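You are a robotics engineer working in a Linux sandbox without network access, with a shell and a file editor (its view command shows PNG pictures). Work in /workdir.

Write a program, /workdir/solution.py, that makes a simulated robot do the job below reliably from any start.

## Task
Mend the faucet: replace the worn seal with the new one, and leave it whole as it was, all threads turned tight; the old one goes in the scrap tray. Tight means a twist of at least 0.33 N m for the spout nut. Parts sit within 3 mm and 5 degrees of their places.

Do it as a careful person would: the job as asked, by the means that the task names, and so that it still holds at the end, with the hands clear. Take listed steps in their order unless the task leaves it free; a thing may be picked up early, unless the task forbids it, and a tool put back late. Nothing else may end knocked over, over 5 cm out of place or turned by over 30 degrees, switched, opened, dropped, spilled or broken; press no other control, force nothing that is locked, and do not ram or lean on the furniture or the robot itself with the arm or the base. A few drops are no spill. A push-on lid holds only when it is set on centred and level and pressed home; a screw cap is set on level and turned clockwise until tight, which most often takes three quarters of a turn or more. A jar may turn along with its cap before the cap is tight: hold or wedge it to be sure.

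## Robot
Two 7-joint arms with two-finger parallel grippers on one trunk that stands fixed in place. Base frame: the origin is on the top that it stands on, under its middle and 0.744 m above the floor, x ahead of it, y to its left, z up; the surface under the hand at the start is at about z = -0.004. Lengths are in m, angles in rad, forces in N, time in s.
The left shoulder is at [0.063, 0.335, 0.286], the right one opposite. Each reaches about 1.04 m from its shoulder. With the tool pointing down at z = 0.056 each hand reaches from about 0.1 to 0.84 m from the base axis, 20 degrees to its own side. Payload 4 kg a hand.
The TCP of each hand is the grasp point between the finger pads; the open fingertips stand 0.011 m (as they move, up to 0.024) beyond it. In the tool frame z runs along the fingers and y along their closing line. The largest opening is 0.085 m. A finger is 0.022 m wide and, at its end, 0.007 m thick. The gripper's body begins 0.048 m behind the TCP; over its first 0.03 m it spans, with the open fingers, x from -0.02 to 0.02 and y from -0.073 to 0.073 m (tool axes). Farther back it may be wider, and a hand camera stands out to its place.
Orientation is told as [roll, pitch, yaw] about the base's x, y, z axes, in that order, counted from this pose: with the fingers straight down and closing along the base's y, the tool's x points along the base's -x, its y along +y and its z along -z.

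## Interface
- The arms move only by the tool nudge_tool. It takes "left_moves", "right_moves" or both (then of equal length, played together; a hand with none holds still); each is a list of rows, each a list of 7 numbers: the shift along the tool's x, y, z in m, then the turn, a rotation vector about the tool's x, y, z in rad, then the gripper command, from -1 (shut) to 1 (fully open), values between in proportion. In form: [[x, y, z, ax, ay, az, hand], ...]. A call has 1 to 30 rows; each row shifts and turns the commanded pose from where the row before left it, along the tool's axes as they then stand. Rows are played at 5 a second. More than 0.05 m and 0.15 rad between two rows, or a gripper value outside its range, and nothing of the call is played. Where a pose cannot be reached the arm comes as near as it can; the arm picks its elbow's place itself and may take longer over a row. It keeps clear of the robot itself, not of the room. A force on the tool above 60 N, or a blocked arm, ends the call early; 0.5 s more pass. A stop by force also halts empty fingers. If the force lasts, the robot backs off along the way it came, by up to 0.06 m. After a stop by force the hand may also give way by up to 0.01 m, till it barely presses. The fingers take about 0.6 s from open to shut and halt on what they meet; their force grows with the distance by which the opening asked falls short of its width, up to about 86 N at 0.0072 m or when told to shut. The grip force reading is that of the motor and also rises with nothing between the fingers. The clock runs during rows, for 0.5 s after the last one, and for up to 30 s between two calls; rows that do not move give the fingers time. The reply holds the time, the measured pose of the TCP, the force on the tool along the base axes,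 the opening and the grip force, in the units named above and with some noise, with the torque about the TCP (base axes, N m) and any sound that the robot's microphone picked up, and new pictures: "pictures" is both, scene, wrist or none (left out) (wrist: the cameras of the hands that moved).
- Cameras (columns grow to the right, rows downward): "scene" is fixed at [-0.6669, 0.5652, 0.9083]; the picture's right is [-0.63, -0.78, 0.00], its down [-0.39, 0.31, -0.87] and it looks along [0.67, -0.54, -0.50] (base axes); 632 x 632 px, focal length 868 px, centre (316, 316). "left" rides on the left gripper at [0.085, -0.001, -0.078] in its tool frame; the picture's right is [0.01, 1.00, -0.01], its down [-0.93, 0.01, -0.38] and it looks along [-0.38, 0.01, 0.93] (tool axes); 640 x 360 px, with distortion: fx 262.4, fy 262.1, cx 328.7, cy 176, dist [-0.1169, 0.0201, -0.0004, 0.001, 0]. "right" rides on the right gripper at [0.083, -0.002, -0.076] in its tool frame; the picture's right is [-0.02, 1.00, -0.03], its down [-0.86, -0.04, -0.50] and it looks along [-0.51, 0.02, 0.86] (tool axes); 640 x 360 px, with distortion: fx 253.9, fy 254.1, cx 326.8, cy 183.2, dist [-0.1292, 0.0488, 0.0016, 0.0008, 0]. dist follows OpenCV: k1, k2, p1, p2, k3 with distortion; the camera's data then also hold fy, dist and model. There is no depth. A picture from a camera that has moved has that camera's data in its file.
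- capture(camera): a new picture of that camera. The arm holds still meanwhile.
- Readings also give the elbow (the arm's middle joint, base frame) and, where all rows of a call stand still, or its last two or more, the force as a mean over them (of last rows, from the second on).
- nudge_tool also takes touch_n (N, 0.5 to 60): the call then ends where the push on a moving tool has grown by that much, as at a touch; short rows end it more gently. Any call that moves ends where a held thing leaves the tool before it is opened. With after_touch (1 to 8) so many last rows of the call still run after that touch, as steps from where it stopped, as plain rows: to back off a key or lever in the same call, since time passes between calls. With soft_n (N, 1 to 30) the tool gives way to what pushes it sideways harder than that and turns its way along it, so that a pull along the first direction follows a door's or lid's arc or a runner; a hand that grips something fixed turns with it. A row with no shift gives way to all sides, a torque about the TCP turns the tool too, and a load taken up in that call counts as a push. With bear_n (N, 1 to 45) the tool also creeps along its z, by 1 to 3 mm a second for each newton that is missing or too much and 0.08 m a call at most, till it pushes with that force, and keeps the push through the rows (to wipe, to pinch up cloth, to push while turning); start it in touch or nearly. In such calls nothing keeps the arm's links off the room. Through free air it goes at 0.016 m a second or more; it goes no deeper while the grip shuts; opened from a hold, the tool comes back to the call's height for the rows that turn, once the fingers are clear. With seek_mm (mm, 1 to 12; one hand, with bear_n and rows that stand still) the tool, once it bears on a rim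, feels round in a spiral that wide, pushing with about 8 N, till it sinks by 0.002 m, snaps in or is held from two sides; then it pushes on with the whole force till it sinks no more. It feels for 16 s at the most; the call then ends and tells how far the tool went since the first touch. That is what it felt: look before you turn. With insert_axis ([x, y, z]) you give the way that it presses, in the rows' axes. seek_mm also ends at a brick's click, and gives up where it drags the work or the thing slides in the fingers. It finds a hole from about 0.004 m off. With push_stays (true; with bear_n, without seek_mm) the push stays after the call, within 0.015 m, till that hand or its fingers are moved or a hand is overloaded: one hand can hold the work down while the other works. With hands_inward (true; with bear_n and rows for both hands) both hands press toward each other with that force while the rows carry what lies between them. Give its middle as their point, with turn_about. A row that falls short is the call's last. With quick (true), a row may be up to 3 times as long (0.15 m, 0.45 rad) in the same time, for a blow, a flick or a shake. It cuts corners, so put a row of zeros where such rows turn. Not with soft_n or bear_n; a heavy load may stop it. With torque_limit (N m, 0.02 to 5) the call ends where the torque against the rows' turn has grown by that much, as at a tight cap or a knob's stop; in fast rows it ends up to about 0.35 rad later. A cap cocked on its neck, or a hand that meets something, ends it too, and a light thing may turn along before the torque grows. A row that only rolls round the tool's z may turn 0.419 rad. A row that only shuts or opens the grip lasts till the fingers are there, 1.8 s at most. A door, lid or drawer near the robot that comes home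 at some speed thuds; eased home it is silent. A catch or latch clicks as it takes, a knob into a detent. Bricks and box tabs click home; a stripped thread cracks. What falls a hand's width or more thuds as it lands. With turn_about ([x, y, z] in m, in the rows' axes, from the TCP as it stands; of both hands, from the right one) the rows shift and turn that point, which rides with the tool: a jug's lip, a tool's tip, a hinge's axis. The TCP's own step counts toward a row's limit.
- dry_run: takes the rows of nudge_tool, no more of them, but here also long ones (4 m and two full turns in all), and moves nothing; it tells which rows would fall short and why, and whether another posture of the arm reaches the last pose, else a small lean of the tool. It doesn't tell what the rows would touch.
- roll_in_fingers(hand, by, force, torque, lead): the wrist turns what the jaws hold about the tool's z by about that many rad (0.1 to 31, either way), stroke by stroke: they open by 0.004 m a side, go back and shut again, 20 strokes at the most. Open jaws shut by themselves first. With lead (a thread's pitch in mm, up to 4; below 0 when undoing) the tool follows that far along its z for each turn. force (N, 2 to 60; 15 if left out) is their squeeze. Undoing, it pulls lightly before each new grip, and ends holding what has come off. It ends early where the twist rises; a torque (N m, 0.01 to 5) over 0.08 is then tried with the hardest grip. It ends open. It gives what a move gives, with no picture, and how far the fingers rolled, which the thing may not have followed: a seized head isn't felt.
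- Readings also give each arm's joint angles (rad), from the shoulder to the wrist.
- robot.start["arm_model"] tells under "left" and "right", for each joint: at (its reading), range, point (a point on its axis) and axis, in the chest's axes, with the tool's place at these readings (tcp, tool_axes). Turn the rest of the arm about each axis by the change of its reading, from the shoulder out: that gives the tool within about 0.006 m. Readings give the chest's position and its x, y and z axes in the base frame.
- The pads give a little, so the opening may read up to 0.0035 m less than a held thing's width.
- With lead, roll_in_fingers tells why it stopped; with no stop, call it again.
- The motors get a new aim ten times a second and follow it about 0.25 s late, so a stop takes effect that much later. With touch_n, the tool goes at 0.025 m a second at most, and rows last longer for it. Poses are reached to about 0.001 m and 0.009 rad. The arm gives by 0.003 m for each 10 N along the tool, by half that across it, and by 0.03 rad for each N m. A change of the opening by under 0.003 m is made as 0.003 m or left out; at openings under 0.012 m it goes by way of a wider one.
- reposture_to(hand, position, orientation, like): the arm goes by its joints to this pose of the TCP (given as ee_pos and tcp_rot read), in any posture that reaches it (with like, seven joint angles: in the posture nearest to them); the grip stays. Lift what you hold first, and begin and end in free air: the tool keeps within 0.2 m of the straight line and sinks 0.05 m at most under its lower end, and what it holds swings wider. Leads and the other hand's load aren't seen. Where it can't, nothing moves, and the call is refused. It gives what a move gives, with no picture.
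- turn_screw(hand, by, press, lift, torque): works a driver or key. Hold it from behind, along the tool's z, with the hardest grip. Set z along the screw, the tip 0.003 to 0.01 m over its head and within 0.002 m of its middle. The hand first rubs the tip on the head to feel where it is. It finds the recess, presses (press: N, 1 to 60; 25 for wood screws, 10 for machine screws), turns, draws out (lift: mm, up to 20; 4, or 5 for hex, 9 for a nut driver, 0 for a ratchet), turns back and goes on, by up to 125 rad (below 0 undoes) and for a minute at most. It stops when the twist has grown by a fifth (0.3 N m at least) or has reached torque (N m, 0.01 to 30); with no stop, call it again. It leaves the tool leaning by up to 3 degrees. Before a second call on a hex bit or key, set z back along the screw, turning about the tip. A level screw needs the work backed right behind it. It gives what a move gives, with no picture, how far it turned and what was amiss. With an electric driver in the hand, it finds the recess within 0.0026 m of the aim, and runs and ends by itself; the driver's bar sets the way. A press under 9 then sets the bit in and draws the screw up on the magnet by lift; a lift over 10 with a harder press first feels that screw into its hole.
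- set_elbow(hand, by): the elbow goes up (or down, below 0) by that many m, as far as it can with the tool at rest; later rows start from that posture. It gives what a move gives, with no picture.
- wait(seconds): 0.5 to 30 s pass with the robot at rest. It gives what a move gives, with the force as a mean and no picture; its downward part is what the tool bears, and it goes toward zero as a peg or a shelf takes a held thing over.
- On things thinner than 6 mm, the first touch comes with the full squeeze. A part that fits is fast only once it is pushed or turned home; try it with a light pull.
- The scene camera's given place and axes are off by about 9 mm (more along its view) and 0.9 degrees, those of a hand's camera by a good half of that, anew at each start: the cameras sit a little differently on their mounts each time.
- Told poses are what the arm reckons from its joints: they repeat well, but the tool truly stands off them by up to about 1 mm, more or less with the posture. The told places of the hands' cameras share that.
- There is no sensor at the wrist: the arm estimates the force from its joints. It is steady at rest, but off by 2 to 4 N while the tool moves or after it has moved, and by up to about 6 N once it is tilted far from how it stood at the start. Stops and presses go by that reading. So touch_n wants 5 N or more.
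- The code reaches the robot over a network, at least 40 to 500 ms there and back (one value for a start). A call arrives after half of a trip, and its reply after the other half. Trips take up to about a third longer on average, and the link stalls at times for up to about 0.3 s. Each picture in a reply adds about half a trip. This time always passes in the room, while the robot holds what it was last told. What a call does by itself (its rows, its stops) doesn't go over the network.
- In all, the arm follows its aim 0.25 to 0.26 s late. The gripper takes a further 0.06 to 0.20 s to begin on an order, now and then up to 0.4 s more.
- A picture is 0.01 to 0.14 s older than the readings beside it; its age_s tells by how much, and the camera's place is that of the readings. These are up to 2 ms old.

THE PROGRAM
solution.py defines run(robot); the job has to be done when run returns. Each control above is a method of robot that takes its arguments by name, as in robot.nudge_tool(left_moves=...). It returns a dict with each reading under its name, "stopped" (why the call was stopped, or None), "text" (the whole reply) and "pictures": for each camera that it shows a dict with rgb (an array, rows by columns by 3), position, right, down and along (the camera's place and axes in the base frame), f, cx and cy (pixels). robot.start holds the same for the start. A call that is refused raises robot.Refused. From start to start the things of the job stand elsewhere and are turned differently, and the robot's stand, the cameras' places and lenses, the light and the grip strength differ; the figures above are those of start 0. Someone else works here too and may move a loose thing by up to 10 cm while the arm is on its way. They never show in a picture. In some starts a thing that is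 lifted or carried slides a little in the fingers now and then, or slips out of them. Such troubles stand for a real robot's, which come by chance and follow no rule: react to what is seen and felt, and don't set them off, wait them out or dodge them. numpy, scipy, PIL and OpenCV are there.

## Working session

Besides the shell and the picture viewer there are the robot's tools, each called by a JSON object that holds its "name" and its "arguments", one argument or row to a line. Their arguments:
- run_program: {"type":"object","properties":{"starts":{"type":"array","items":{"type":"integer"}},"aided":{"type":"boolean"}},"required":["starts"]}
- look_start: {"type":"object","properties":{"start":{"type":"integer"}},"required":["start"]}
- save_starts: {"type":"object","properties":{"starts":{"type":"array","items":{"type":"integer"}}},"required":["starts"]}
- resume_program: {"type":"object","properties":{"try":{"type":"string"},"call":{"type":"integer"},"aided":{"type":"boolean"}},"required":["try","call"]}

Start 0 reads:
t: 0.0
left_ee_pos: [0.456, 0.0539, 0.4124]
left_tcp_rot: [-0.002, 0.001, 0.0]
left_force: [0.0, 0.0, 0.0]
left_ft_torque: [-0.01, 0.0, -0.01]
left_finger_gap: 0.0851
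left_finger_force: 0.0
left_joint angles: [0.517, 0.431, -0.164, 0.976, 0.066, 1.74, 2.487]
left_elbow: [0.2149, 0.248, 0.6691]
right_ee_pos: [0.3051, -0.2201, 0.464]
right_tcp_rot: [0.0, 0.0, 0.0]
right_force: [-0.2, 0.0, -0.1]
right_ft_torque: [-0.02, -0.01, 0.01]
right_finger_gap: 0.0851
right_finger_force: 0.0
right_joint angles: [1.518, -0.195, 0.853, 1.463, 0.152, 1.805, 2.503]
right_elbow: [0.0631, -0.408, 0.6991]
chest position: [-0.0, 0.0001, 0.2857]
chest axes: [[1.0, 0.0, 0.0], [0.0, 1.0, 0.0], [0.0, 0.0, 1.0]]
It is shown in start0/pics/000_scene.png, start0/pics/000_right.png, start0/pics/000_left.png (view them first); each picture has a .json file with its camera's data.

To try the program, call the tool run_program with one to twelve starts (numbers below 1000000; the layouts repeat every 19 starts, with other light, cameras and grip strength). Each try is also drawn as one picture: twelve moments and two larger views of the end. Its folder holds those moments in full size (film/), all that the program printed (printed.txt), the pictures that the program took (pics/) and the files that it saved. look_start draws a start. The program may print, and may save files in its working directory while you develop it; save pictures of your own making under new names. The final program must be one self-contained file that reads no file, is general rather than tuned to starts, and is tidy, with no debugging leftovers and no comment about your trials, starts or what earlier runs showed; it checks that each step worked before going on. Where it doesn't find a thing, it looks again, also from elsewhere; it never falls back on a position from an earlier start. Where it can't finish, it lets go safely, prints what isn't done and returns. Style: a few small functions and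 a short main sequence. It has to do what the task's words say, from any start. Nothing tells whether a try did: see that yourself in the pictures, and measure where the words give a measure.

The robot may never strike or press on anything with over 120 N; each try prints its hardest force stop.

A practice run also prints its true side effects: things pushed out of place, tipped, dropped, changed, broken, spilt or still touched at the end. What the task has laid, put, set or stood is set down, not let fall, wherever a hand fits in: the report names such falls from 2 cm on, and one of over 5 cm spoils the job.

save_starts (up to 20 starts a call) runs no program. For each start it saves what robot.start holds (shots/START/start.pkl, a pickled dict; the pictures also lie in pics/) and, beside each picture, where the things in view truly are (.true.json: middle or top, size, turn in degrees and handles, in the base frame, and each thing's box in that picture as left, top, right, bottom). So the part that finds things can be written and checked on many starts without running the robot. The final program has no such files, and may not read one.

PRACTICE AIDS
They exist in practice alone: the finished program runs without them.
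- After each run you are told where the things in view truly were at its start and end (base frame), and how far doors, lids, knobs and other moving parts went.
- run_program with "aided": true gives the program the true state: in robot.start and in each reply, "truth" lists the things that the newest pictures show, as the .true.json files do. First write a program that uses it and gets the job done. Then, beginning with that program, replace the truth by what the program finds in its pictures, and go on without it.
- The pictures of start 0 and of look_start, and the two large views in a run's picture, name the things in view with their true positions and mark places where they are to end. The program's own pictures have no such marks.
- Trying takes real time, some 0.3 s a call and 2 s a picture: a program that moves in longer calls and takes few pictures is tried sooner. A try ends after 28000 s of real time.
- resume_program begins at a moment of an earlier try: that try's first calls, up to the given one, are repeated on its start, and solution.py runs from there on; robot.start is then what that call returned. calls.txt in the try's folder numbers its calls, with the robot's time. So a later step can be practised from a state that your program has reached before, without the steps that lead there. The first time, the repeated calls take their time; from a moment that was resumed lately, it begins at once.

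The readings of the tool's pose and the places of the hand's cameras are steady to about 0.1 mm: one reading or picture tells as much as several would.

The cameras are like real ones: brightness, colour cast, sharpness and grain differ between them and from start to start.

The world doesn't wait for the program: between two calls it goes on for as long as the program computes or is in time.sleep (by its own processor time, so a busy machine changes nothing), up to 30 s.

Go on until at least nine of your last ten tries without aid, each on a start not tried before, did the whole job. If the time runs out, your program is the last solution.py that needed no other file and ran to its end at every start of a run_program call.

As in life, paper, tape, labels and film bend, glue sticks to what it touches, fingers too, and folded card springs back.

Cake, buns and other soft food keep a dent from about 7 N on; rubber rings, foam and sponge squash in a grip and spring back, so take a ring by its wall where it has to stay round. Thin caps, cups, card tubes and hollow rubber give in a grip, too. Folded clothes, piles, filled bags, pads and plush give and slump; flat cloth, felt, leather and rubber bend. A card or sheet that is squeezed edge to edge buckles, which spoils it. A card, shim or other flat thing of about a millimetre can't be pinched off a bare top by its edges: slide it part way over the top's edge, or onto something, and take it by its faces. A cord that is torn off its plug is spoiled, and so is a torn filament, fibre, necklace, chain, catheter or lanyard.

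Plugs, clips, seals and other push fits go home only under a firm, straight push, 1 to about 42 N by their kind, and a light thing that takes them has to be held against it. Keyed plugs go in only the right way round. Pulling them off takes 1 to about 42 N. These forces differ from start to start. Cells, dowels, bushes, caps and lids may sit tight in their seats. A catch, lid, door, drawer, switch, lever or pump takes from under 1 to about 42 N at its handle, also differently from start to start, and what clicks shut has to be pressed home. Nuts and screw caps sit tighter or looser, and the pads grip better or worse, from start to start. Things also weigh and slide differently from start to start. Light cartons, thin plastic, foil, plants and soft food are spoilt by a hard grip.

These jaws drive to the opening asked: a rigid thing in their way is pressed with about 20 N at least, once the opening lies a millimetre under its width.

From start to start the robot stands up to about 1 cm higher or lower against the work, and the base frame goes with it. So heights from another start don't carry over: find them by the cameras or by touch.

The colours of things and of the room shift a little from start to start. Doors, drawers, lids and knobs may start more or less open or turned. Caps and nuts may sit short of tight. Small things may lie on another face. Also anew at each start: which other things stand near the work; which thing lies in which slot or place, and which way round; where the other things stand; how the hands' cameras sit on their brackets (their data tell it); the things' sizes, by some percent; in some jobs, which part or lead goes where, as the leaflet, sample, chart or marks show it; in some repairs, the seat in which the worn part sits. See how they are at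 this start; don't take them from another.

```bash
cd /workdir; ls -laR . | head -50; cat start0/pics/*.json
```

```text
.:
total 16
drwxr-xr-x  4 agent agent 4096 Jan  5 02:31 .
drwxr-xr-x 22 root  root  4096 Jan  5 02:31 ..
drwxr-xr-x  2 agent agent 4096 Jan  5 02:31 pics
drwxr-xr-x  3 agent agent 4096 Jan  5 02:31 start0

./pics:
total 8
drwxr-xr-x 2 agent agent 4096 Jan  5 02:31 .
drwxr-xr-x 4 agent agent 4096 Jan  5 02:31 ..

./start0:
total 12
drwxr-xr-x 3 agent agent 4096 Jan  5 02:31 .
drwxr-xr-x 4 agent agent 4096 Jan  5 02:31 ..
drwxr-xr-x 2 agent agent 4096 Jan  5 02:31 pics

./start0/pics:
total 1312
drwxr-xr-x 2 agent agent   4096 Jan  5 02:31 .
drwxr-xr-x 3 agent agent   4096 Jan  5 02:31 ..
-rw-r--r-- 1 agent agent    275 Jan  1  1970 000_left.json
-rw-r--r-- 1 agent agent 360758 Jan  1  1970 000_left.png
-rw-r--r-- 1 agent agent    277 Jan  1  1970 000_right.json
-rw-r--r-- 1 agent agent 320609 Jan  1  1970 000_right.png
-rw-r--r-- 1 agent agent    199 Jan  1  1970 000_scene.json
-rw-r--r-- 1 agent agent 631520 Jan  1  1970 000_scene.png
{"position": [0.3702, 0.0527, 0.4901], "right": [-0.0105, 0.9999, 0.0073], "down": [0.9284, 0.007, 0.3717], "along": [0.3716, 0.0106, -0.9284], "f": 262.4, "cx": 328.7, "cy": 176.0, "fy": 262.1, "dist": [-0.1169, 0.0201, -0.0004, 0.001, 0], "model": "radial", "age_s": 0.029}{"position": [0.2226, -0.2217, 0.5397], "right": [0.0246, 0.9991, 0.0349], "down": [0.8637, -0.0388, 0.5026], "along": [0.5035, 0.0178, -0.8638], "f": 253.9, "cx": 326.8, "cy": 183.2, "fy": 254.1, "dist": [-0.1292, 0.0488, 0.0016, 0.0008, 0], "model": "radial", "age_s": 0.024}{"position": [-0.6669, 0.5652, 0.9083], "right": [-0.6267, -0.7792, 0.0], "down": [-0.3899, 0.3136, -0.8658], "along": [0.6747, -0.5426, -0.5004], "f": 868.2, "cx": 316.0, "cy":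 316.0, "age_s": 0.09}
```

View /workdir/start0/pics/000_scene.png

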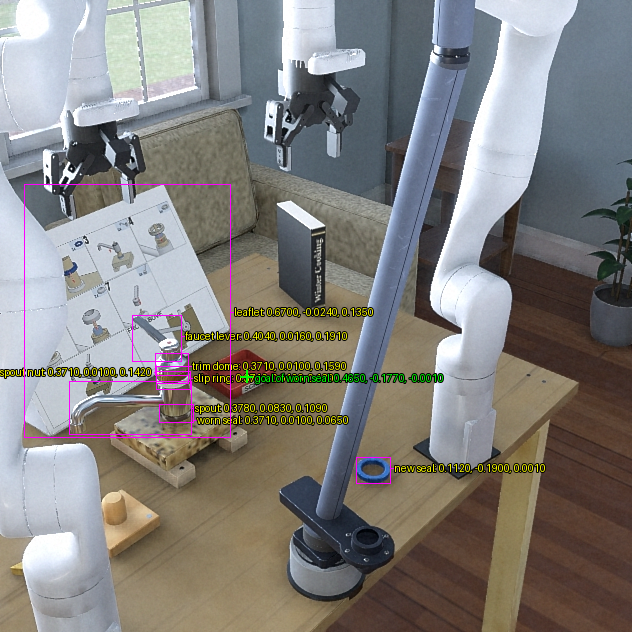

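View /workdir/start0/pics/000_right.png

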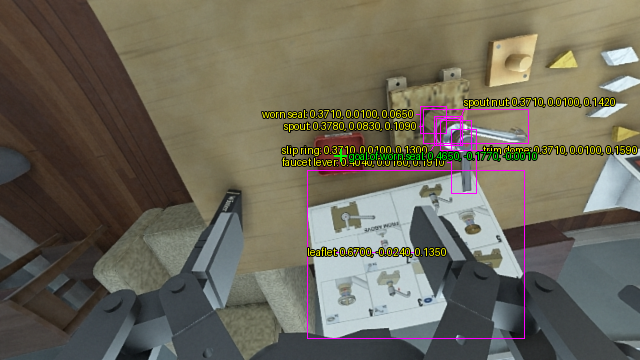

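View /workdir/start0/pics/000_left.png

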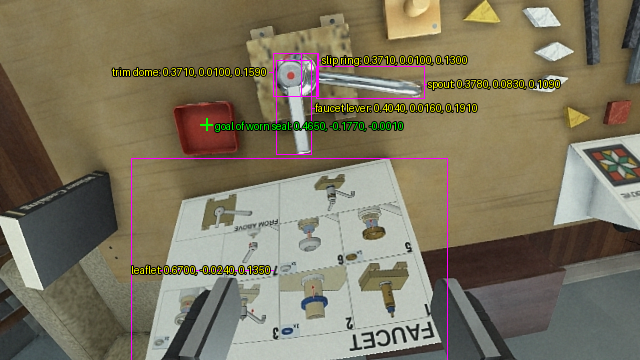

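{"name": "save_starts", "arguments": {
  "starts": [0,1,2,3,4,5,6,7,8,9,10,11,12,13,14,15,16,17,18]
}}

```text
shots/0: start.pkl, pics/000_scene.true.json, pics/000_right.true.json, pics/000_left.true.json
shots/1: start.pkl, pics/000_scene.true.json, pics/000_right.true.json, pics/000_left.true.json
shots/2: start.pkl, pics/000_scene.true.json, pics/000_right.true.json, pics/000_left.true.json
shots/3: start.pkl, pics/000_scene.true.json, pics/000_right.true.json, pics/000_left.true.json
shots/4: start.pkl, pics/000_scene.true.json, pics/000_right.true.json, pics/000_left.true.json
shots/5: start.pkl, pics/000_scene.true.json, pics/000_right.true.json, pics/000_left.true.json
shots/6: start.pkl, pics/000_scene.true.json, pics/000_right.true.json, pics/000_left.true.json
shots/7: start.pkl, pics/000_scene.true.json, pics/000_right.true.json, pics/000_left.true.json
shots/8: start.pkl, pics/000_scene.true.json, pics/000_right.true.json, pics/000_left.true.json
shots/9: start.pkl, pics/000_scene.true.json, pics/000_right.true.json, pics/000_left.true.json
shots/10: start.pkl, pics/000_scene.true.json, pics/000_right.true.json, pics/000_left.true.json
shots/11: start.pkl, pics/000_scene.true.json, pics/000_right.true.json, pics/000_left.true.json
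shots/12: start.pkl, pics/000_scene.true.json, pics/000_right.true.json, pics/000_left.true.json
shots/13: start.pkl, pics/000_scene.true.json, pics/000_right.true.json, pics/000_left.true.json
shots/14: start.pkl, pics/000_scene.true.json, pics/000_right.true.json, pics/000_left.true.json
shots/15: start.pkl, pics/000_scene.true.json, pics/000_right.true.json, pics/000_left.true.json
shots/16: start.pkl, pics/000_scene.true.json, pics/000_right.true.json, pics/000_left.true.json
shots/17: start.pkl, pics/000_scene.true.json, pics/000_right.true.json, pics/000_left.true.json
shots/18: start.pkl, pics/000_scene.true.json, pics/000_right.true.json, pics/000_left.true.json
```

```bash
cd /workdir; nproc; free -g; python3 -c "import cv2, scipy, numpy; print(cv2.__version__, scipy.__version__, numpy.__version__)"; pip list 2>/dev/null
```

```text
2
               total        used        free      shared  buff/cache   available
Mem:               3           0           3           0           0           3
Swap:              0           0           0
4.12.0 1.16.1 2.3.5
```

```bash
cd /workdir; ls -R shots/0; for f in shots/0/pics/*.true.json; do echo $f; cat $f; echo; done; python3 -c "
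import pickle
d=pickle.load(open('shots/0/start.pkl','rb'))
for k,v in d.items():
    if k!='pictures': print(k,':',v)
print({k:{kk:(vv if kk!='rgb' else vv.shape) for kk,vv in v.items()} for k,v in d['pictures'].items()})
"
```

```text
shots/0:
pics
start.pkl

shots/0/pics:
000_left.json
000_left.png
000_left.true.json
000_right.json
000_right.png
000_right.true.json
000_scene.json
000_scene.png
000_scene.true.json
shots/0/pics/000_left.true.json
{"time_s": 0.0, "things": [{"name": "new seal", "centre": [0.112, -0.19, 0.001], "size": [0.054, 0.054, 0.01], "yaw": 76.0, "tilt": 0, "foot_top_z": [-0.004, 0.005]}, {"name": "spout", "centre": [0.378, 0.083, 0.109], "size": [0.197, 0.05, 0.078], "yaw": 85.0, "tilt": 0, "foot_top_z": [0.07, 0.148], "box": [316, 66, 424, 98]}, {"name": "slip ring", "centre": [0.371, 0.01, 0.13], "size": [0.053, 0.053, 0.009], "yaw": -80.0, "tilt": 0, "foot_top_z": [0.126, 0.135], "box": [301, 53, 318, 96]}, {"name": "spout nut", "centre": [0.371, 0.01, 0.142], "size": [0.049, 0.049, 0.014], "yaw": -80.0, "tilt": 0, "foot_top_z": [0.135, 0.149]}, {"name": "trim dome", "centre": [0.371, 0.01, 0.159], "size": [0.05, 0.05, 0.018], "yaw": -80.0, "tilt": 0, "foot_top_z": [0.15, 0.168], "box": [273, 53, 317, 96]}, {"name": "faucet lever", "centre": [0.404, 0.016, 0.191], "size": [0.032, 0.099, 0.041], "yaw": -80.0, "tilt": 0, "foot_top_z": [0.171, 0.212], "box": [276, 60, 311, 154]}, {"name": "worn seal", "centre": [0.371, 0.01, 0.065], "size": [0.054, 0.054, 0.01], "yaw": -80.0, "tilt": 0, "foot_top_z": [0.06, 0.07]}, {"name": "scrap tray", "top": [0.465, -0.177, -0.001], "size": [0.1, 0.083], "yaw": -86.0}, {"name": "leaflet", "centre": [0.67, -0.024, 0.135], "size": [0.442, 0.203, 0.279], "yaw": -77.0, "tilt": 0, "foot_top_z": [-0.004, 0.275], "box":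 [131, 158, 447, 380]}]}
shots/0/pics/000_right.true.json
{"time_s": 0.0, "things": [{"name": "new seal", "centre": [0.112, -0.19, 0.001], "size": [0.054, 0.054, 0.01], "yaw": 76.0, "tilt": 0, "foot_top_z": [-0.004, 0.005]}, {"name": "spout", "centre": [0.378, 0.083, 0.109], "size": [0.197, 0.05, 0.078], "yaw": 85.0, "tilt": 0, "foot_top_z": [0.07, 0.148], "box": [423, 109, 528, 143]}, {"name": "slip ring", "centre": [0.371, 0.01, 0.13], "size": [0.053, 0.053, 0.009], "yaw": -80.0, "tilt": 0, "foot_top_z": [0.126, 0.135], "box": [434, 116, 462, 145]}, {"name": "spout nut", "centre": [0.371, 0.01, 0.142], "size": [0.049, 0.049, 0.014], "yaw": -80.0, "tilt": 0, "foot_top_z": [0.135, 0.149], "box": [436, 118, 460, 145]}, {"name": "trim dome", "centre": [0.371, 0.01, 0.159], "size": [0.05, 0.05, 0.018], "yaw": -80.0, "tilt": 0, "foot_top_z": [0.15, 0.168], "box": [440, 120, 471, 150]}, {"name": "faucet lever", "centre": [0.404, 0.016, 0.191], "size": [0.032, 0.099, 0.041], "yaw": -80.0, "tilt": 0, "foot_top_z": [0.171, 0.212], "box": [451, 129, 476, 193]}, {"name": "worn seal", "centre": [0.371, 0.01, 0.065], "size": [0.054, 0.054, 0.01], "yaw": -80.0, "tilt": 0, "foot_top_z": [0.06, 0.07], "box": [420, 106, 446, 133]}, {"name": "scrap tray", "top": [0.465, -0.177, -0.001], "size": [0.1, 0.083], "yaw": -86.0}, {"name": "leaflet", "centre": [0.67, -0.024, 0.135], "size": [0.442, 0.203, 0.279], "yaw": -77.0, "tilt": 0, "foot_top_z": [-0.004, 0.275], "box": [307, 170, 524, 338]}]}
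shots/0/pics/000_scene.true.json
{"time_s": 0.0, "things": [{"name": "new seal", "centre": [0.112, -0.19, 0.001], "size": [0.054, 0.054, 0.01], "yaw": 76.0, "tilt": 0, "foot_top_z": [-0.004, 0.005], "box": [356, 457, 390, 483]}, {"name": "spout", "centre": [0.378, 0.083, 0.109], "size": [0.197, 0.05, 0.078], "yaw": 85.0, "tilt": 0, "foot_top_z": [0.07, 0.148], "box": [69, 381, 191, 434]}, {"name": "slip ring", "centre": [0.371, 0.01, 0.13], "size": [0.053, 0.053, 0.009], "yaw": -80.0, "tilt": 0, "foot_top_z": [0.126, 0.135], "box": [156, 371, 190, 389]}, {"name": "spout nut", "centre": [0.371, 0.01, 0.142], "size": [0.049, 0.049, 0.014], "yaw": -80.0, "tilt": 0, "foot_top_z": [0.135, 0.149], "box": [156, 366, 188, 383]}, {"name": "trim dome", "centre": [0.371, 0.01, 0.159], "size": [0.05, 0.05, 0.018], "yaw": -80.0, "tilt": 0, "foot_top_z": [0.15, 0.168], "box": [155, 353, 188, 375]}, {"name": "faucet lever", "centre": [0.404, 0.016, 0.191], "size": [0.032, 0.099, 0.041], "yaw": -80.0, "tilt": 0, "foot_top_z": [0.171, 0.212], "box": [132, 315, 181, 361]}, {"name": "worn seal", "centre": [0.371, 0.01, 0.065], "size": [0.054, 0.054, 0.01], "yaw": -80.0, "tilt": 0, "foot_top_z": [0.06, 0.07], "box": [159, 404, 193, 422]}, {"name": "scrap tray", "top": [0.465, -0.177, -0.001], "size": [0.1, 0.083], "yaw": -86.0}, {"name": "leaflet", "centre": [0.67, -0.024, 0.135], "size": [0.442, 0.203, 0.279], "yaw": -77.0, "tilt": 0, "foot_top_z": [-0.004, 0.275], "box": [24, 184, 230, 437]}]}
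stopped : None
text : t: 0.0
left_ee_pos: [0.456, 0.0539, 0.4124]
left_tcp_rot: [-0.002, 0.001, 0.0]
left_force: [0.0, 0.0, 0.0]
left_ft_torque: [-0.01, 0.0, -0.01]
left_finger_gap: 0.0851
left_finger_force: 0.0
left_joint angles: [0.517, 0.431, -0.164, 0.976, 0.066, 1.74, 2.487]
left_elbow: [0.2149, 0.248, 0.6691]
right_ee_pos: [0.3051, -0.2201, 0.464]
right_tcp_rot: [0.0, 0.0, 0.0]
right_force: [-0.2, 0.0, -0.1]
right_ft_torque: [-0.02, -0.01, 0.01]
right_finger_gap: 0.0851
right_finger_force: 0.0
right_joint angles: [1.518, -0.195, 0.853, 1.463, 0.152, 1.805, 2.503]
right_elbow: [0.0631, -0.408, 0.6991]
chest position: [-0.0, 0.0001, 0.2857]
chest axes: [[1.0, 0.0, 0.0], [0.0, 1.0, 0.0], [0.0, 0.0, 1.0]]
t : 0.0
left_ee_pos : [0.456, 0.0539, 0.4124]
left_tcp_rot : [-0.002, 0.001, 0.0]
left_force : [0.0, 0.0, 0.0]
left_ft_torque : [-0.01, 0.0, -0.01]
left_finger_gap : 0.0851
left_finger_force : 0.0
left_joint angles : [0.517, 0.431, -0.164, 0.976, 0.066, 1.74, 2.487]
left_elbow : [0.2149, 0.248, 0.6691]
right_ee_pos : [0.3051, -0.2201, 0.464]
right_tcp_rot : [0.0, 0.0, 0.0]
right_force : [-0.2, 0.0, -0.1]
right_ft_torque : [-0.02, -0.01, 0.01]
right_finger_gap : 0.0851
right_finger_force : 0.0
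right_joint angles : [1.518, -0.195, 0.853, 1.463, 0.152, 1.805, 2.503]
right_elbow : [0.0631, -0.408, 0.6991]
chest position : [-0.0, 0.0001, 0.2857]
chest axes : [[1.0, 0.0, 0.0], [0.0, 1.0, 0.0], [0.0, 0.0, 1.0]]
arm_model : {'left': {'at': [0.51697, 0.4304, -0.16389, 0.97616, 0.06685, 1.7394, 2.48692], 'range': [[-3.05433, 3.05433], [-2.19911, 2.19911], [-3.05433, 3.05433], [0.03491, 2.53073], [-3.05433, 3.05433], [-2.04204, 2.04204], [-3.05433, 3.05433]], 'point': [[0.06, 0.33, -0.1283], [0.0627, 0.3347, 0.0], [0.1421, 0.2968, 0.1912], [0.2145, 0.2484, 0.3828], [0.3736, 0.1183, 0.4183], [0.4563, 0.0546, 0.4361], [0.456, 0.0542, 0.2687]], 'axis': [[0.0, 0.0, -1.0], [0.4943, 0.8693, 0.0], [0.3627, -0.2063, 0.9088], [0.6166, 0.7844, -0.0681], [0.782, -0.6001, 0.1682], [0.6091, 0.7931, -0.0022], [-0.001, -0.002, -1.0]], 'slides': [False, False, False, False, False, False, False], 'tcp': [0.4559, 0.0539, 0.1266], 'tool_axes': [[-1.0, 0.0002, 0.001], [0.0002, 1.0, -0.002], [-0.001, -0.002, -1.0]]}, 'right': {'at': [1.51809, -0.19618, 0.85399, 1.46328, 0.15184, 1.80519, 2.50263], 'range': [[-3.05433, 3.05433], [-2.19911, 2.19911], [-3.05433, 3.05433], [0.03491, 2.53073], [-3.05433, 3.05433], [-2.04204, 2.04204], [-3.05433, 3.05433]], 'point': [[0.06, -0.33, -0.1283], [0.0654, -0.3303, 0.0], [0.0696, -0.3716, 0.2064], [0.0635, -0.4076, 0.4137], [0.2224, -0.2819, 0.4631], [0.305, -0.2204, 0.4877], [0.305, -0.2202, 0.3203]], 'axis': [[0.0, 0.0, 1.0], [-0.9986, 0.0526, 0.0], [0.0103, 0.1946, -0.9808], [-0.6172, 0.773, 0.1469], [-0.7811, -0.5795, -0.2326], [-0.5958, 0.8031, -0.0001], [-0.0004, -0.0002, 1.0]], 'slides': [False, False, False, False, False, False, False], 'tcp': [0.305, -0.2202, 0.1782], 'tool_axes': [[-1.0, 0.0006, -0.0004], [0.0006, 1.0, 0.0002], [0.0004, 0.0002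, -1.0]]}}
{'scene': {'position': array([-0.6669,  0.5652,  0.9083]), 'right': array([-0.6267, -0.7792,  0.    ]), 'down': array([-0.3899,  0.3136, -0.8658]), 'along': array([ 0.6747, -0.5426, -0.5004]), 'f': 868.2, 'cx': 316.0, 'cy': 316.0, 'age_s': 0.09, 'rgb': (632, 632, 3)}, 'right': {'position': array([ 0.2226, -0.2217,  0.5397]), 'right': array([0.0246, 0.9991, 0.0349]), 'down': array([ 0.8637, -0.0388,  0.5026]), 'along': array([ 0.5035,  0.0178, -0.8638]), 'f': 253.9, 'cx': 326.8, 'cy': 183.2, 'fy': 254.1, 'dist': array([-0.1292,  0.0488,  0.0016,  0.0008,  0.    ]), 'model': 'radial', 'age_s': 0.024, 'rgb': (360, 640, 3)}, 'left': {'position': array([0.3702, 0.0527, 0.4901]), 'right': array([-0.0105,  0.9999,  0.0073]), 'down': array([0.9284, 0.007 , 0.3717]), 'along': array([ 0.3716,  0.0106, -0.9284]), 'f': 262.4, 'cx': 328.7, 'cy': 176.0, 'fy': 262.1, 'dist': array([-0.1169,  0.0201, -0.0004,  0.001 ,  0.    ]), 'model': 'radial', 'age_s': 0.029, 'rgb': (360, 640, 3)}}
```

```bash
cd /workdir; mkdir -p v; python3 -c "
from PIL import Image
for cam,(w,h),nc in (('scene',(632,632),3),('left',(640,360),3),('right',(640,360),3)):
    per = 6 if cam=='scene' else 12
    for b in range(0,19,per):
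        ids=list(range(b,min(b+per,19)))
        M=Image.new('RGB',(w*nc,h*((len(ids)+nc-1)//nc)))
        for k,i in enumerate(ids):
            M.paste(Image.open(f'shots/{i}/pics/000_{cam}.png'),(w*(k%nc),h*(k//nc)))
        M.save(f'v/m_{cam}_{b}.png')
"; ls v
```

```text
m_left_0.png
m_left_12.png
m_right_0.png
m_right_12.png
m_scene_0.png
m_scene_12.png
m_scene_18.png
m_scene_6.png
```

View /workdir/v/m_scene_0.png

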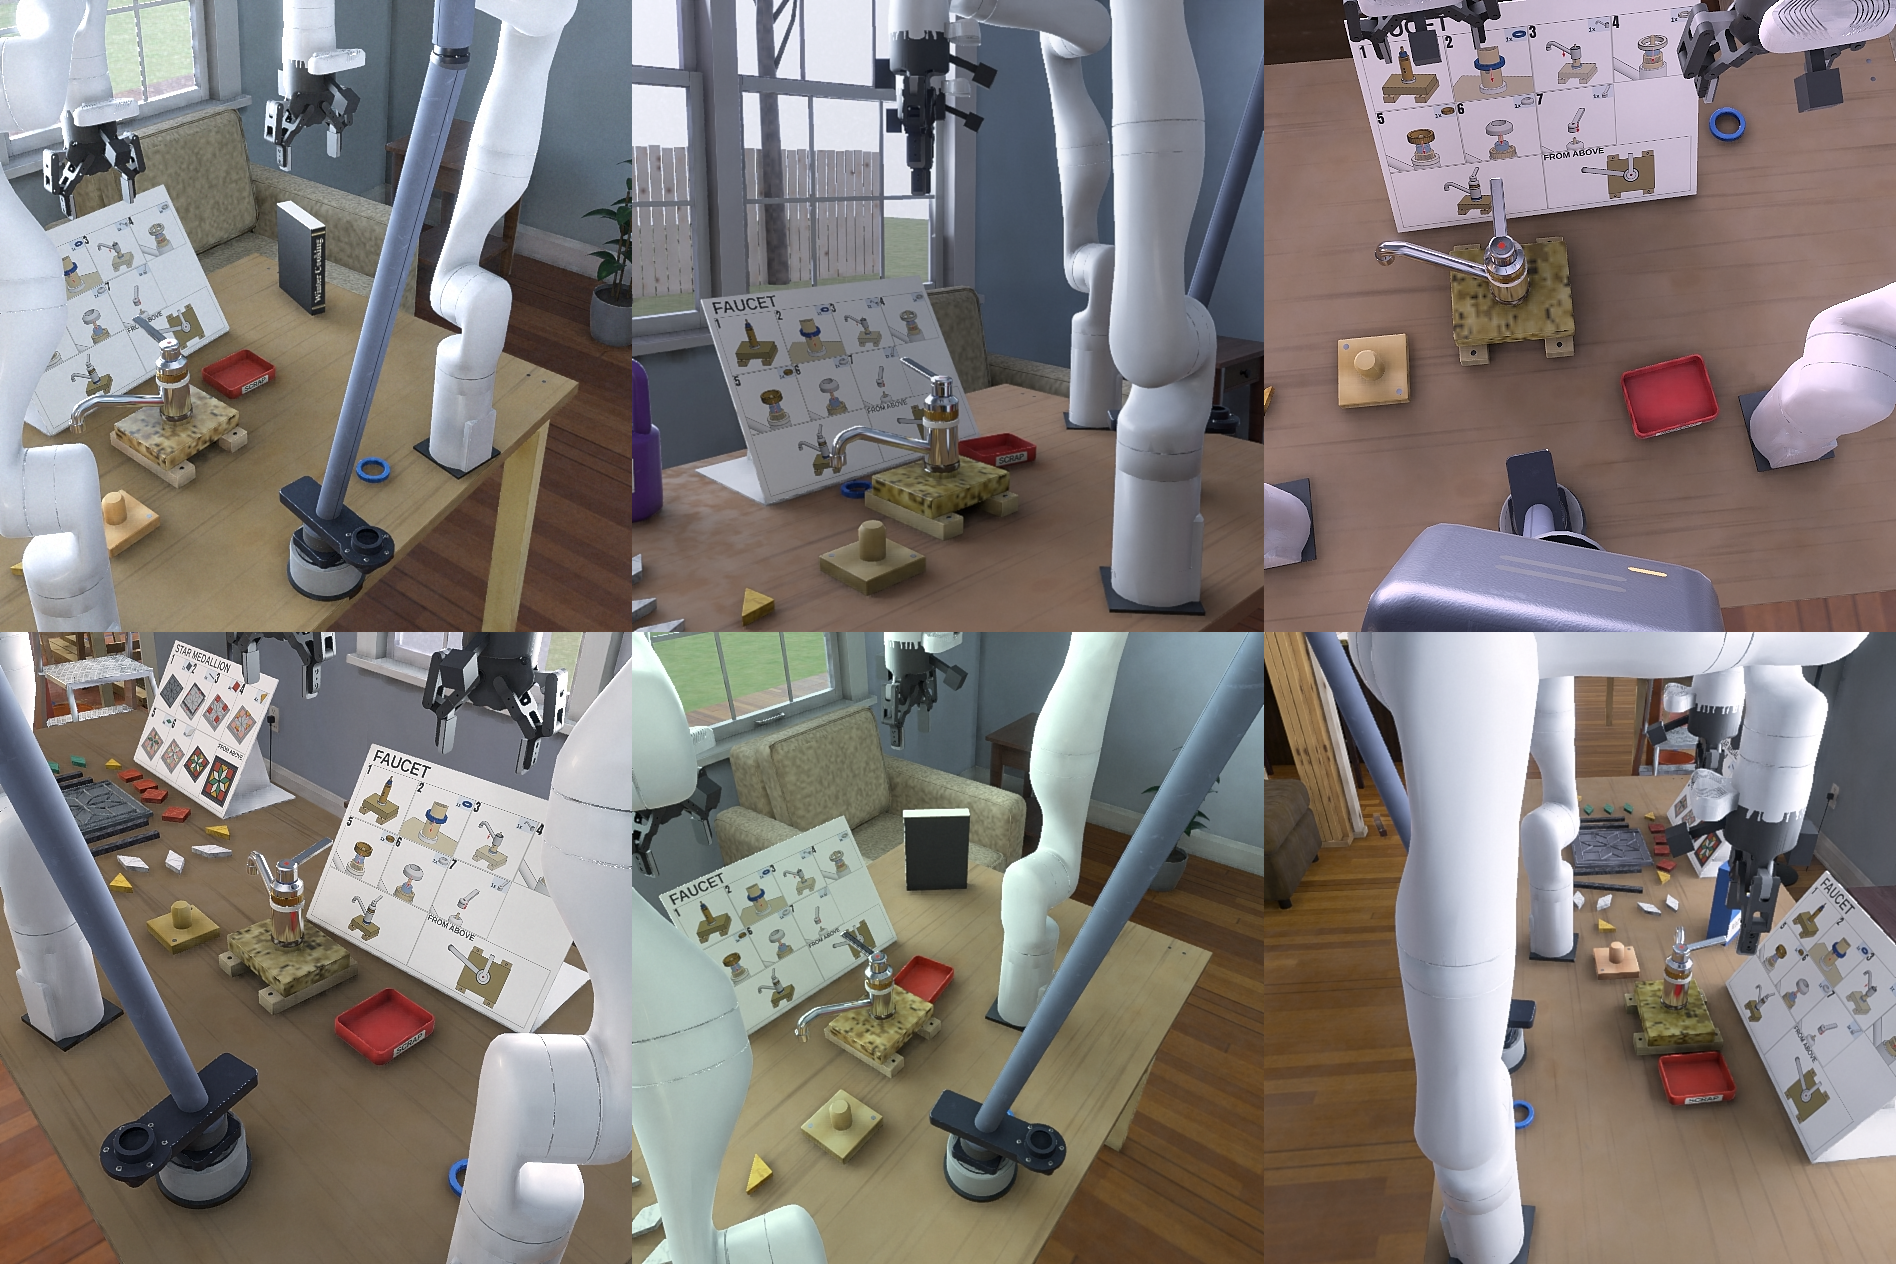

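View /workdir/v/m_left_0.png

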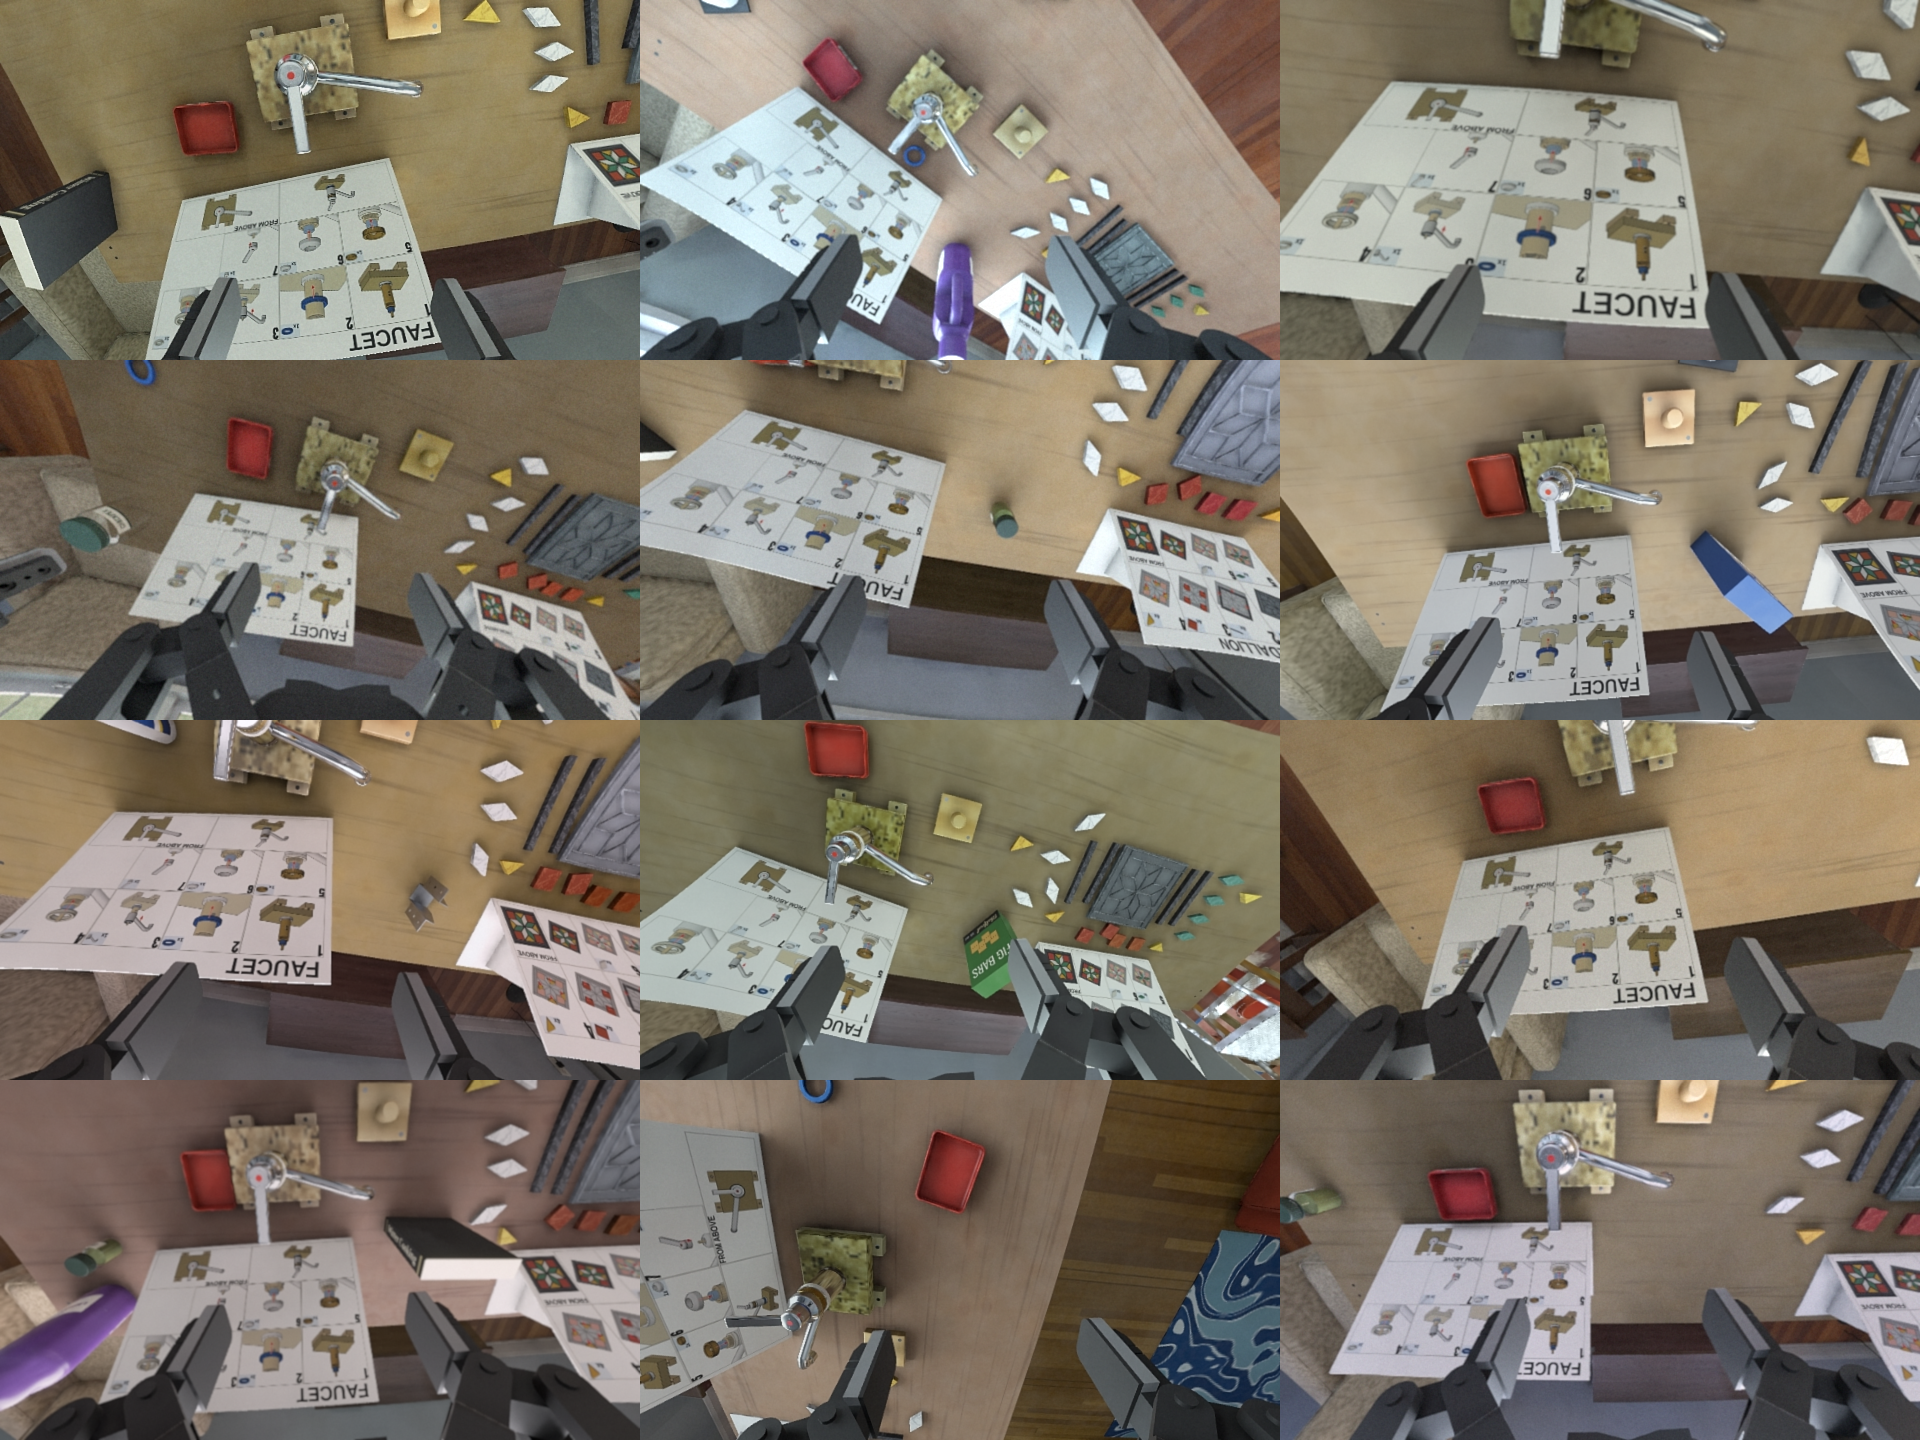

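```bash
cd /workdir; python3 -c "
import json,pickle
for i in range(19):
    T={}
    for c in ('scene','left','right'):
        for t in json.load(open(f'shots/{i}/pics/000_{c}.true.json'))['things']: T[t['name']]=t
    d=pickle.load(open(f'shots/{i}/start.pkl','rb'))
    print(i,'L',d['left_ee_pos'],'R',d['right_ee_pos'],'cam',d['pictures']['scene']['position'], [n for n in T if n not in ('new seal','spout','slip ring','spout nut','trim dome','faucet lever','worn seal','scrap tray','leaflet')])
    s=''
    for n in ('new seal','worn seal','scrap tray','leaflet','spout','faucet lever'):
        t=T.get(n)
        if t: s+=f\"{n[:7]} {t.get('centre',t.get('top'))} {t['yaw']:.0f} | \"
    print('   ',s)
"
```

```text
0 L [0.456, 0.0539, 0.4124] R [0.3051, -0.2201, 0.464] cam [-0.6669  0.5652  0.9083] []
    new sea [0.112, -0.19, 0.001] 76 | worn se [0.371, 0.01, 0.065] -80 | scrap t [0.465, -0.177, -0.001] -86 | leaflet [0.67, -0.024, 0.135] -77 | spout [0.378, 0.083, 0.109] 85 | faucet  [0.404, 0.016, 0.191] -80 | 
1 L [0.3408, 0.1603, 0.4774] R [0.363, -0.0988, 0.436] cam [0.2338 1.2385 0.4603] []
    new sea [0.441, 0.056, 0.001] -137 | worn se [0.315, 0.109, 0.062] -132 | scrap t [0.241, -0.111, 0.009] -146 | leaflet [0.49, -0.11, 0.135] -131 | spout [0.374, 0.148, 0.102] 33 | faucet  [0.339, 0.088, 0.181] -132 | 
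2 L [0.4592, 0.0184, 0.3626] R [0.276, -0.2555, 0.4886] cam [-0.122  -0.0282  1.1122] []
    new sea [0.514, -0.367, 0.0] 151 | worn se [0.3, -0.014, 0.064] -95 | scrap t [0.129, -0.191, 0.0] -86 | leaflet [0.52, -0.089, 0.13] -93 | spout [0.325, 0.054, 0.107] 70 | faucet  [0.333, -0.017, 0.187] -95 | 
3 L [0.3384, 0.1637, 0.4374] R [0.3622, -0.1015, 0.4056] cam [-0.3338 -0.412   0.6777] []
    new sea [0.174, -0.251, -0.002] 78 | worn se [0.344, 0.163, 0.06] -104 | scrap t [0.32, -0.035, 0.006] -11 | leaflet [0.555, 0.008, 0.13] -96 | spout [0.379, 0.225, 0.103] 61 | faucet  [0.376, 0.155, 0.182] -104 | 
4 L [0.4592, -0.0036, 0.4008] R [0.3402, -0.4238, 0.4466] cam [-0.1532  0.4513  0.8054] ['jar of oregano', 'book winter cooking']
    worn se [0.266, -0.163, 0.057] -99 | scrap t [0.264, -0.306, -0.004] 88 | leaflet [0.521, -0.244, 0.118] -105 | spout [0.294, -0.101, 0.097] 66 | faucet  [0.297, -0.168, 0.174] -99 | 
5 L [0.3301, 0.1807, 0.4185] R [0.3487, -0.1406, 0.4028] cam [ 0.2027 -0.6894  0.7651] ['box of waffle mix']
    new sea [0.063, -0.13, -0.004] -92 | worn se [0.319, 0.106, 0.058] -80 | scrap t [0.356, -0.032, 0.004] 12 | leaflet [0.573, 0.051, 0.124] -79 | spout [0.325, 0.176, 0.098] 85 | faucet  [0.35, 0.112, 0.177] -80 | 
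6 L [0.4588, -0.025, 0.4042] R [0.2702, -0.3723, 0.4885] cam [-0.1647 -0.8795  0.755 ] ['cream cleanser', 'joist hanger']
    new sea [0.2, -0.573, -0.003] -34 | worn se [0.294, -0.115, 0.062] -98 | scrap t [0.156, -0.144, -0.004] -105 | leaflet [0.526, -0.219, 0.129] -90 | spout [0.323, -0.047, 0.104] 67 | faucet  [0.327, -0.12, 0.188] -98 | 
7 L [0.344, 0.153, 0.4589] R [0.3494, -0.1401, 0.4668] cam [0.2564 0.6213 0.8277] []
    new sea [0.093, 0.008, 0.003] -12 | worn se [0.351, -0.001, 0.067] -105 | scrap t [0.184, -0.038, 0.003] 85 | leaflet [0.552, -0.168, 0.137] -114 | spout [0.387, 0.062, 0.109] 60 | faucet  [0.383, -0.01, 0.191] -105 | 
8 L [0.454, 0.0724, 0.3902] R [0.324, -0.1914, 0.395] cam [ 0.1862 -0.7138  0.7629] []
    new sea [0.284, -0.299, -0.003] -140 | worn se [0.341, 0.055, 0.061] -76 | scrap t [0.474, -0.117, 0.005] -82 | leaflet [0.635, -0.023, 0.12] -78 | spout [0.343, 0.127, 0.103] 89 | faucet  [0.373, 0.062, 0.184] -76 | 
9 L [0.3106, 0.2111, 0.4009] R [0.3702, -0.0676, 0.4047] cam [-1.0714 -1.5924  0.6245] ['book winter cooking', 'jar of oregano', 'laundry detergent']
    new sea [0.073, -0.154, 0.003] 67 | worn se [0.275, 0.149, 0.065] -91 | scrap t [0.297, 0.021, 0.011] -2 | leaflet [0.533, 0.074, 0.134] -90 | spout [0.295, 0.218, 0.106] 74 | faucet  [0.307, 0.149, 0.185] -91 | 
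10 L [0.4336, 0.1527, 0.3592] R [0.4097, -0.2093, 0.3838] cam [1.2183 0.3219 0.5742] []
    new sea [0.227, -0.056, 0.003] 86 | worn se [0.53, -0.081, 0.065] 170 | scrap t [0.376, 0.137, 0.01] -23 | leaflet [0.47, -0.308, 0.131] 169 | spout [0.594, -0.11, 0.106] -25 | faucet  [0.525, -0.112, 0.184] 170 | 
11 L [0.407, 0.2146, 0.3791] R [0.3467, -0.1462, 0.4061] cam [-0.3359 -0.4361  0.7727] ['jar of oregano']
    new sea [0.063, -0.19, -0.004] -7 | worn se [0.359, 0.158, 0.058] -93 | scrap t [0.429, -0.049, 0.005] -93 | leaflet [0.584, -0.017, 0.118] -93 | spout [0.381, 0.225, 0.1] 72 | faucet  [0.391, 0.157, 0.178] -93 | 
12 L [0.3787, 0.2604, 0.3717] R [0.4538, -0.0747, 0.3493] cam [ 0.034  -1.1274  0.4648] ['box of fig bars']
    new sea [0.232, -0.209, -0.003] -138 | worn se [0.28, 0.221, 0.057] -76 | scrap t [0.418, 0.056, 0.005] -85 | leaflet [0.613, 0.068, 0.133] -74 | spout [0.282, 0.29, 0.098] 89 | faucet  [0.31, 0.228, 0.175] -76 | 
13 L [0.3248, 0.1897, 0.3842] R [0.3551, -0.1245, 0.3804] cam [0.1116 0.775  0.7154] ['box of waffle mix']
    new sea [0.139, -0.003, 0.001] -52 | worn se [0.308, 0.117, 0.063] -104 | scrap t [0.325, -0.131, 0.01] -108 | leaflet [0.48, -0.188, 0.132] -105 | spout [0.343, 0.178, 0.105] 61 | faucet  [0.339, 0.108, 0.184] -104 | 
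14 L [0.3108, 0.2117, 0.4171] R [0.4564, -0.0528, 0.3695] cam [-0.0511  0.1856  1.1168] ['cream cleanser']
    new sea [0.34, -0.105, 0.002] 166 | worn se [0.285, 0.14, 0.067] -95 | scrap t [0.12, 0.103, 0.001] -17 | leaflet [0.535, -0.113, 0.122] -91 | spout [0.311, 0.21, 0.111] 70 | faucet  [0.318, 0.137, 0.193] -95 | 
15 L [0.4587, -0.0306, 0.3682] R [0.3452, -0.5238, 0.401] cam [-0.1814 -0.8421  0.6523] ['can of peach halves']
    new sea [0.185, -0.253, 0.002] 132 | worn se [0.307, -0.147, 0.066] -90 | scrap t [0.375, -0.365, 0.009] -82 | leaflet [0.579, -0.256, 0.12] -92 | spout [0.325, -0.075, 0.11] 75 | faucet  [0.34, -0.147, 0.192] -90 | 
16 L [0.3528, 0.1299, 0.4261] R [0.3386, -0.1639, 0.4092] cam [-0.709   0.7108  1.1671] ['can of iced tea']
    new sea [0.683, 0.169, 0.005] 17 | worn se [0.519, -0.059, 0.068] 176 | scrap t [0.301, -0.136, 0.013] 173 | leaflet [0.403, -0.334, 0.125] 173 | spout [0.588, -0.082, 0.112] -19 | faucet  [0.517, -0.092, 0.193] 176 | 
17 L [0.3256, 0.1881, 0.4093] R [0.3695, -0.071, 0.4091] cam [-0.3831 -0.7225  1.0539] []
    new sea [0.142, 0.001, -0.003] 43 | worn se [0.329, 0.132, 0.058] -92 | scrap t [0.397, -0.105, 0.006] -83 | leaflet [0.589, -0.105, 0.134] -90 | spout [0.35, 0.198, 0.098] 73 | faucet  [0.361, 0.131, 0.175] -92 | 
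18 L [0.3378, 0.1647, 0.4099] R [0.3625, -0.1023, 0.3493] cam [-0.1211  1.4391  0.816 ] ['yellow triangle tile']
    new sea [0.187, 0.139, -0.003] -95 | worn se [0.275, 0.01, 0.058] -105 | scrap t [0.226, -0.131, 0.005] 74 | leaflet [0.447, -0.148, 0.118] -102 | spout [0.309, 0.07, 0.097] 60 | faucet  [0.305, 0.002, 0.175] -105 | 
```

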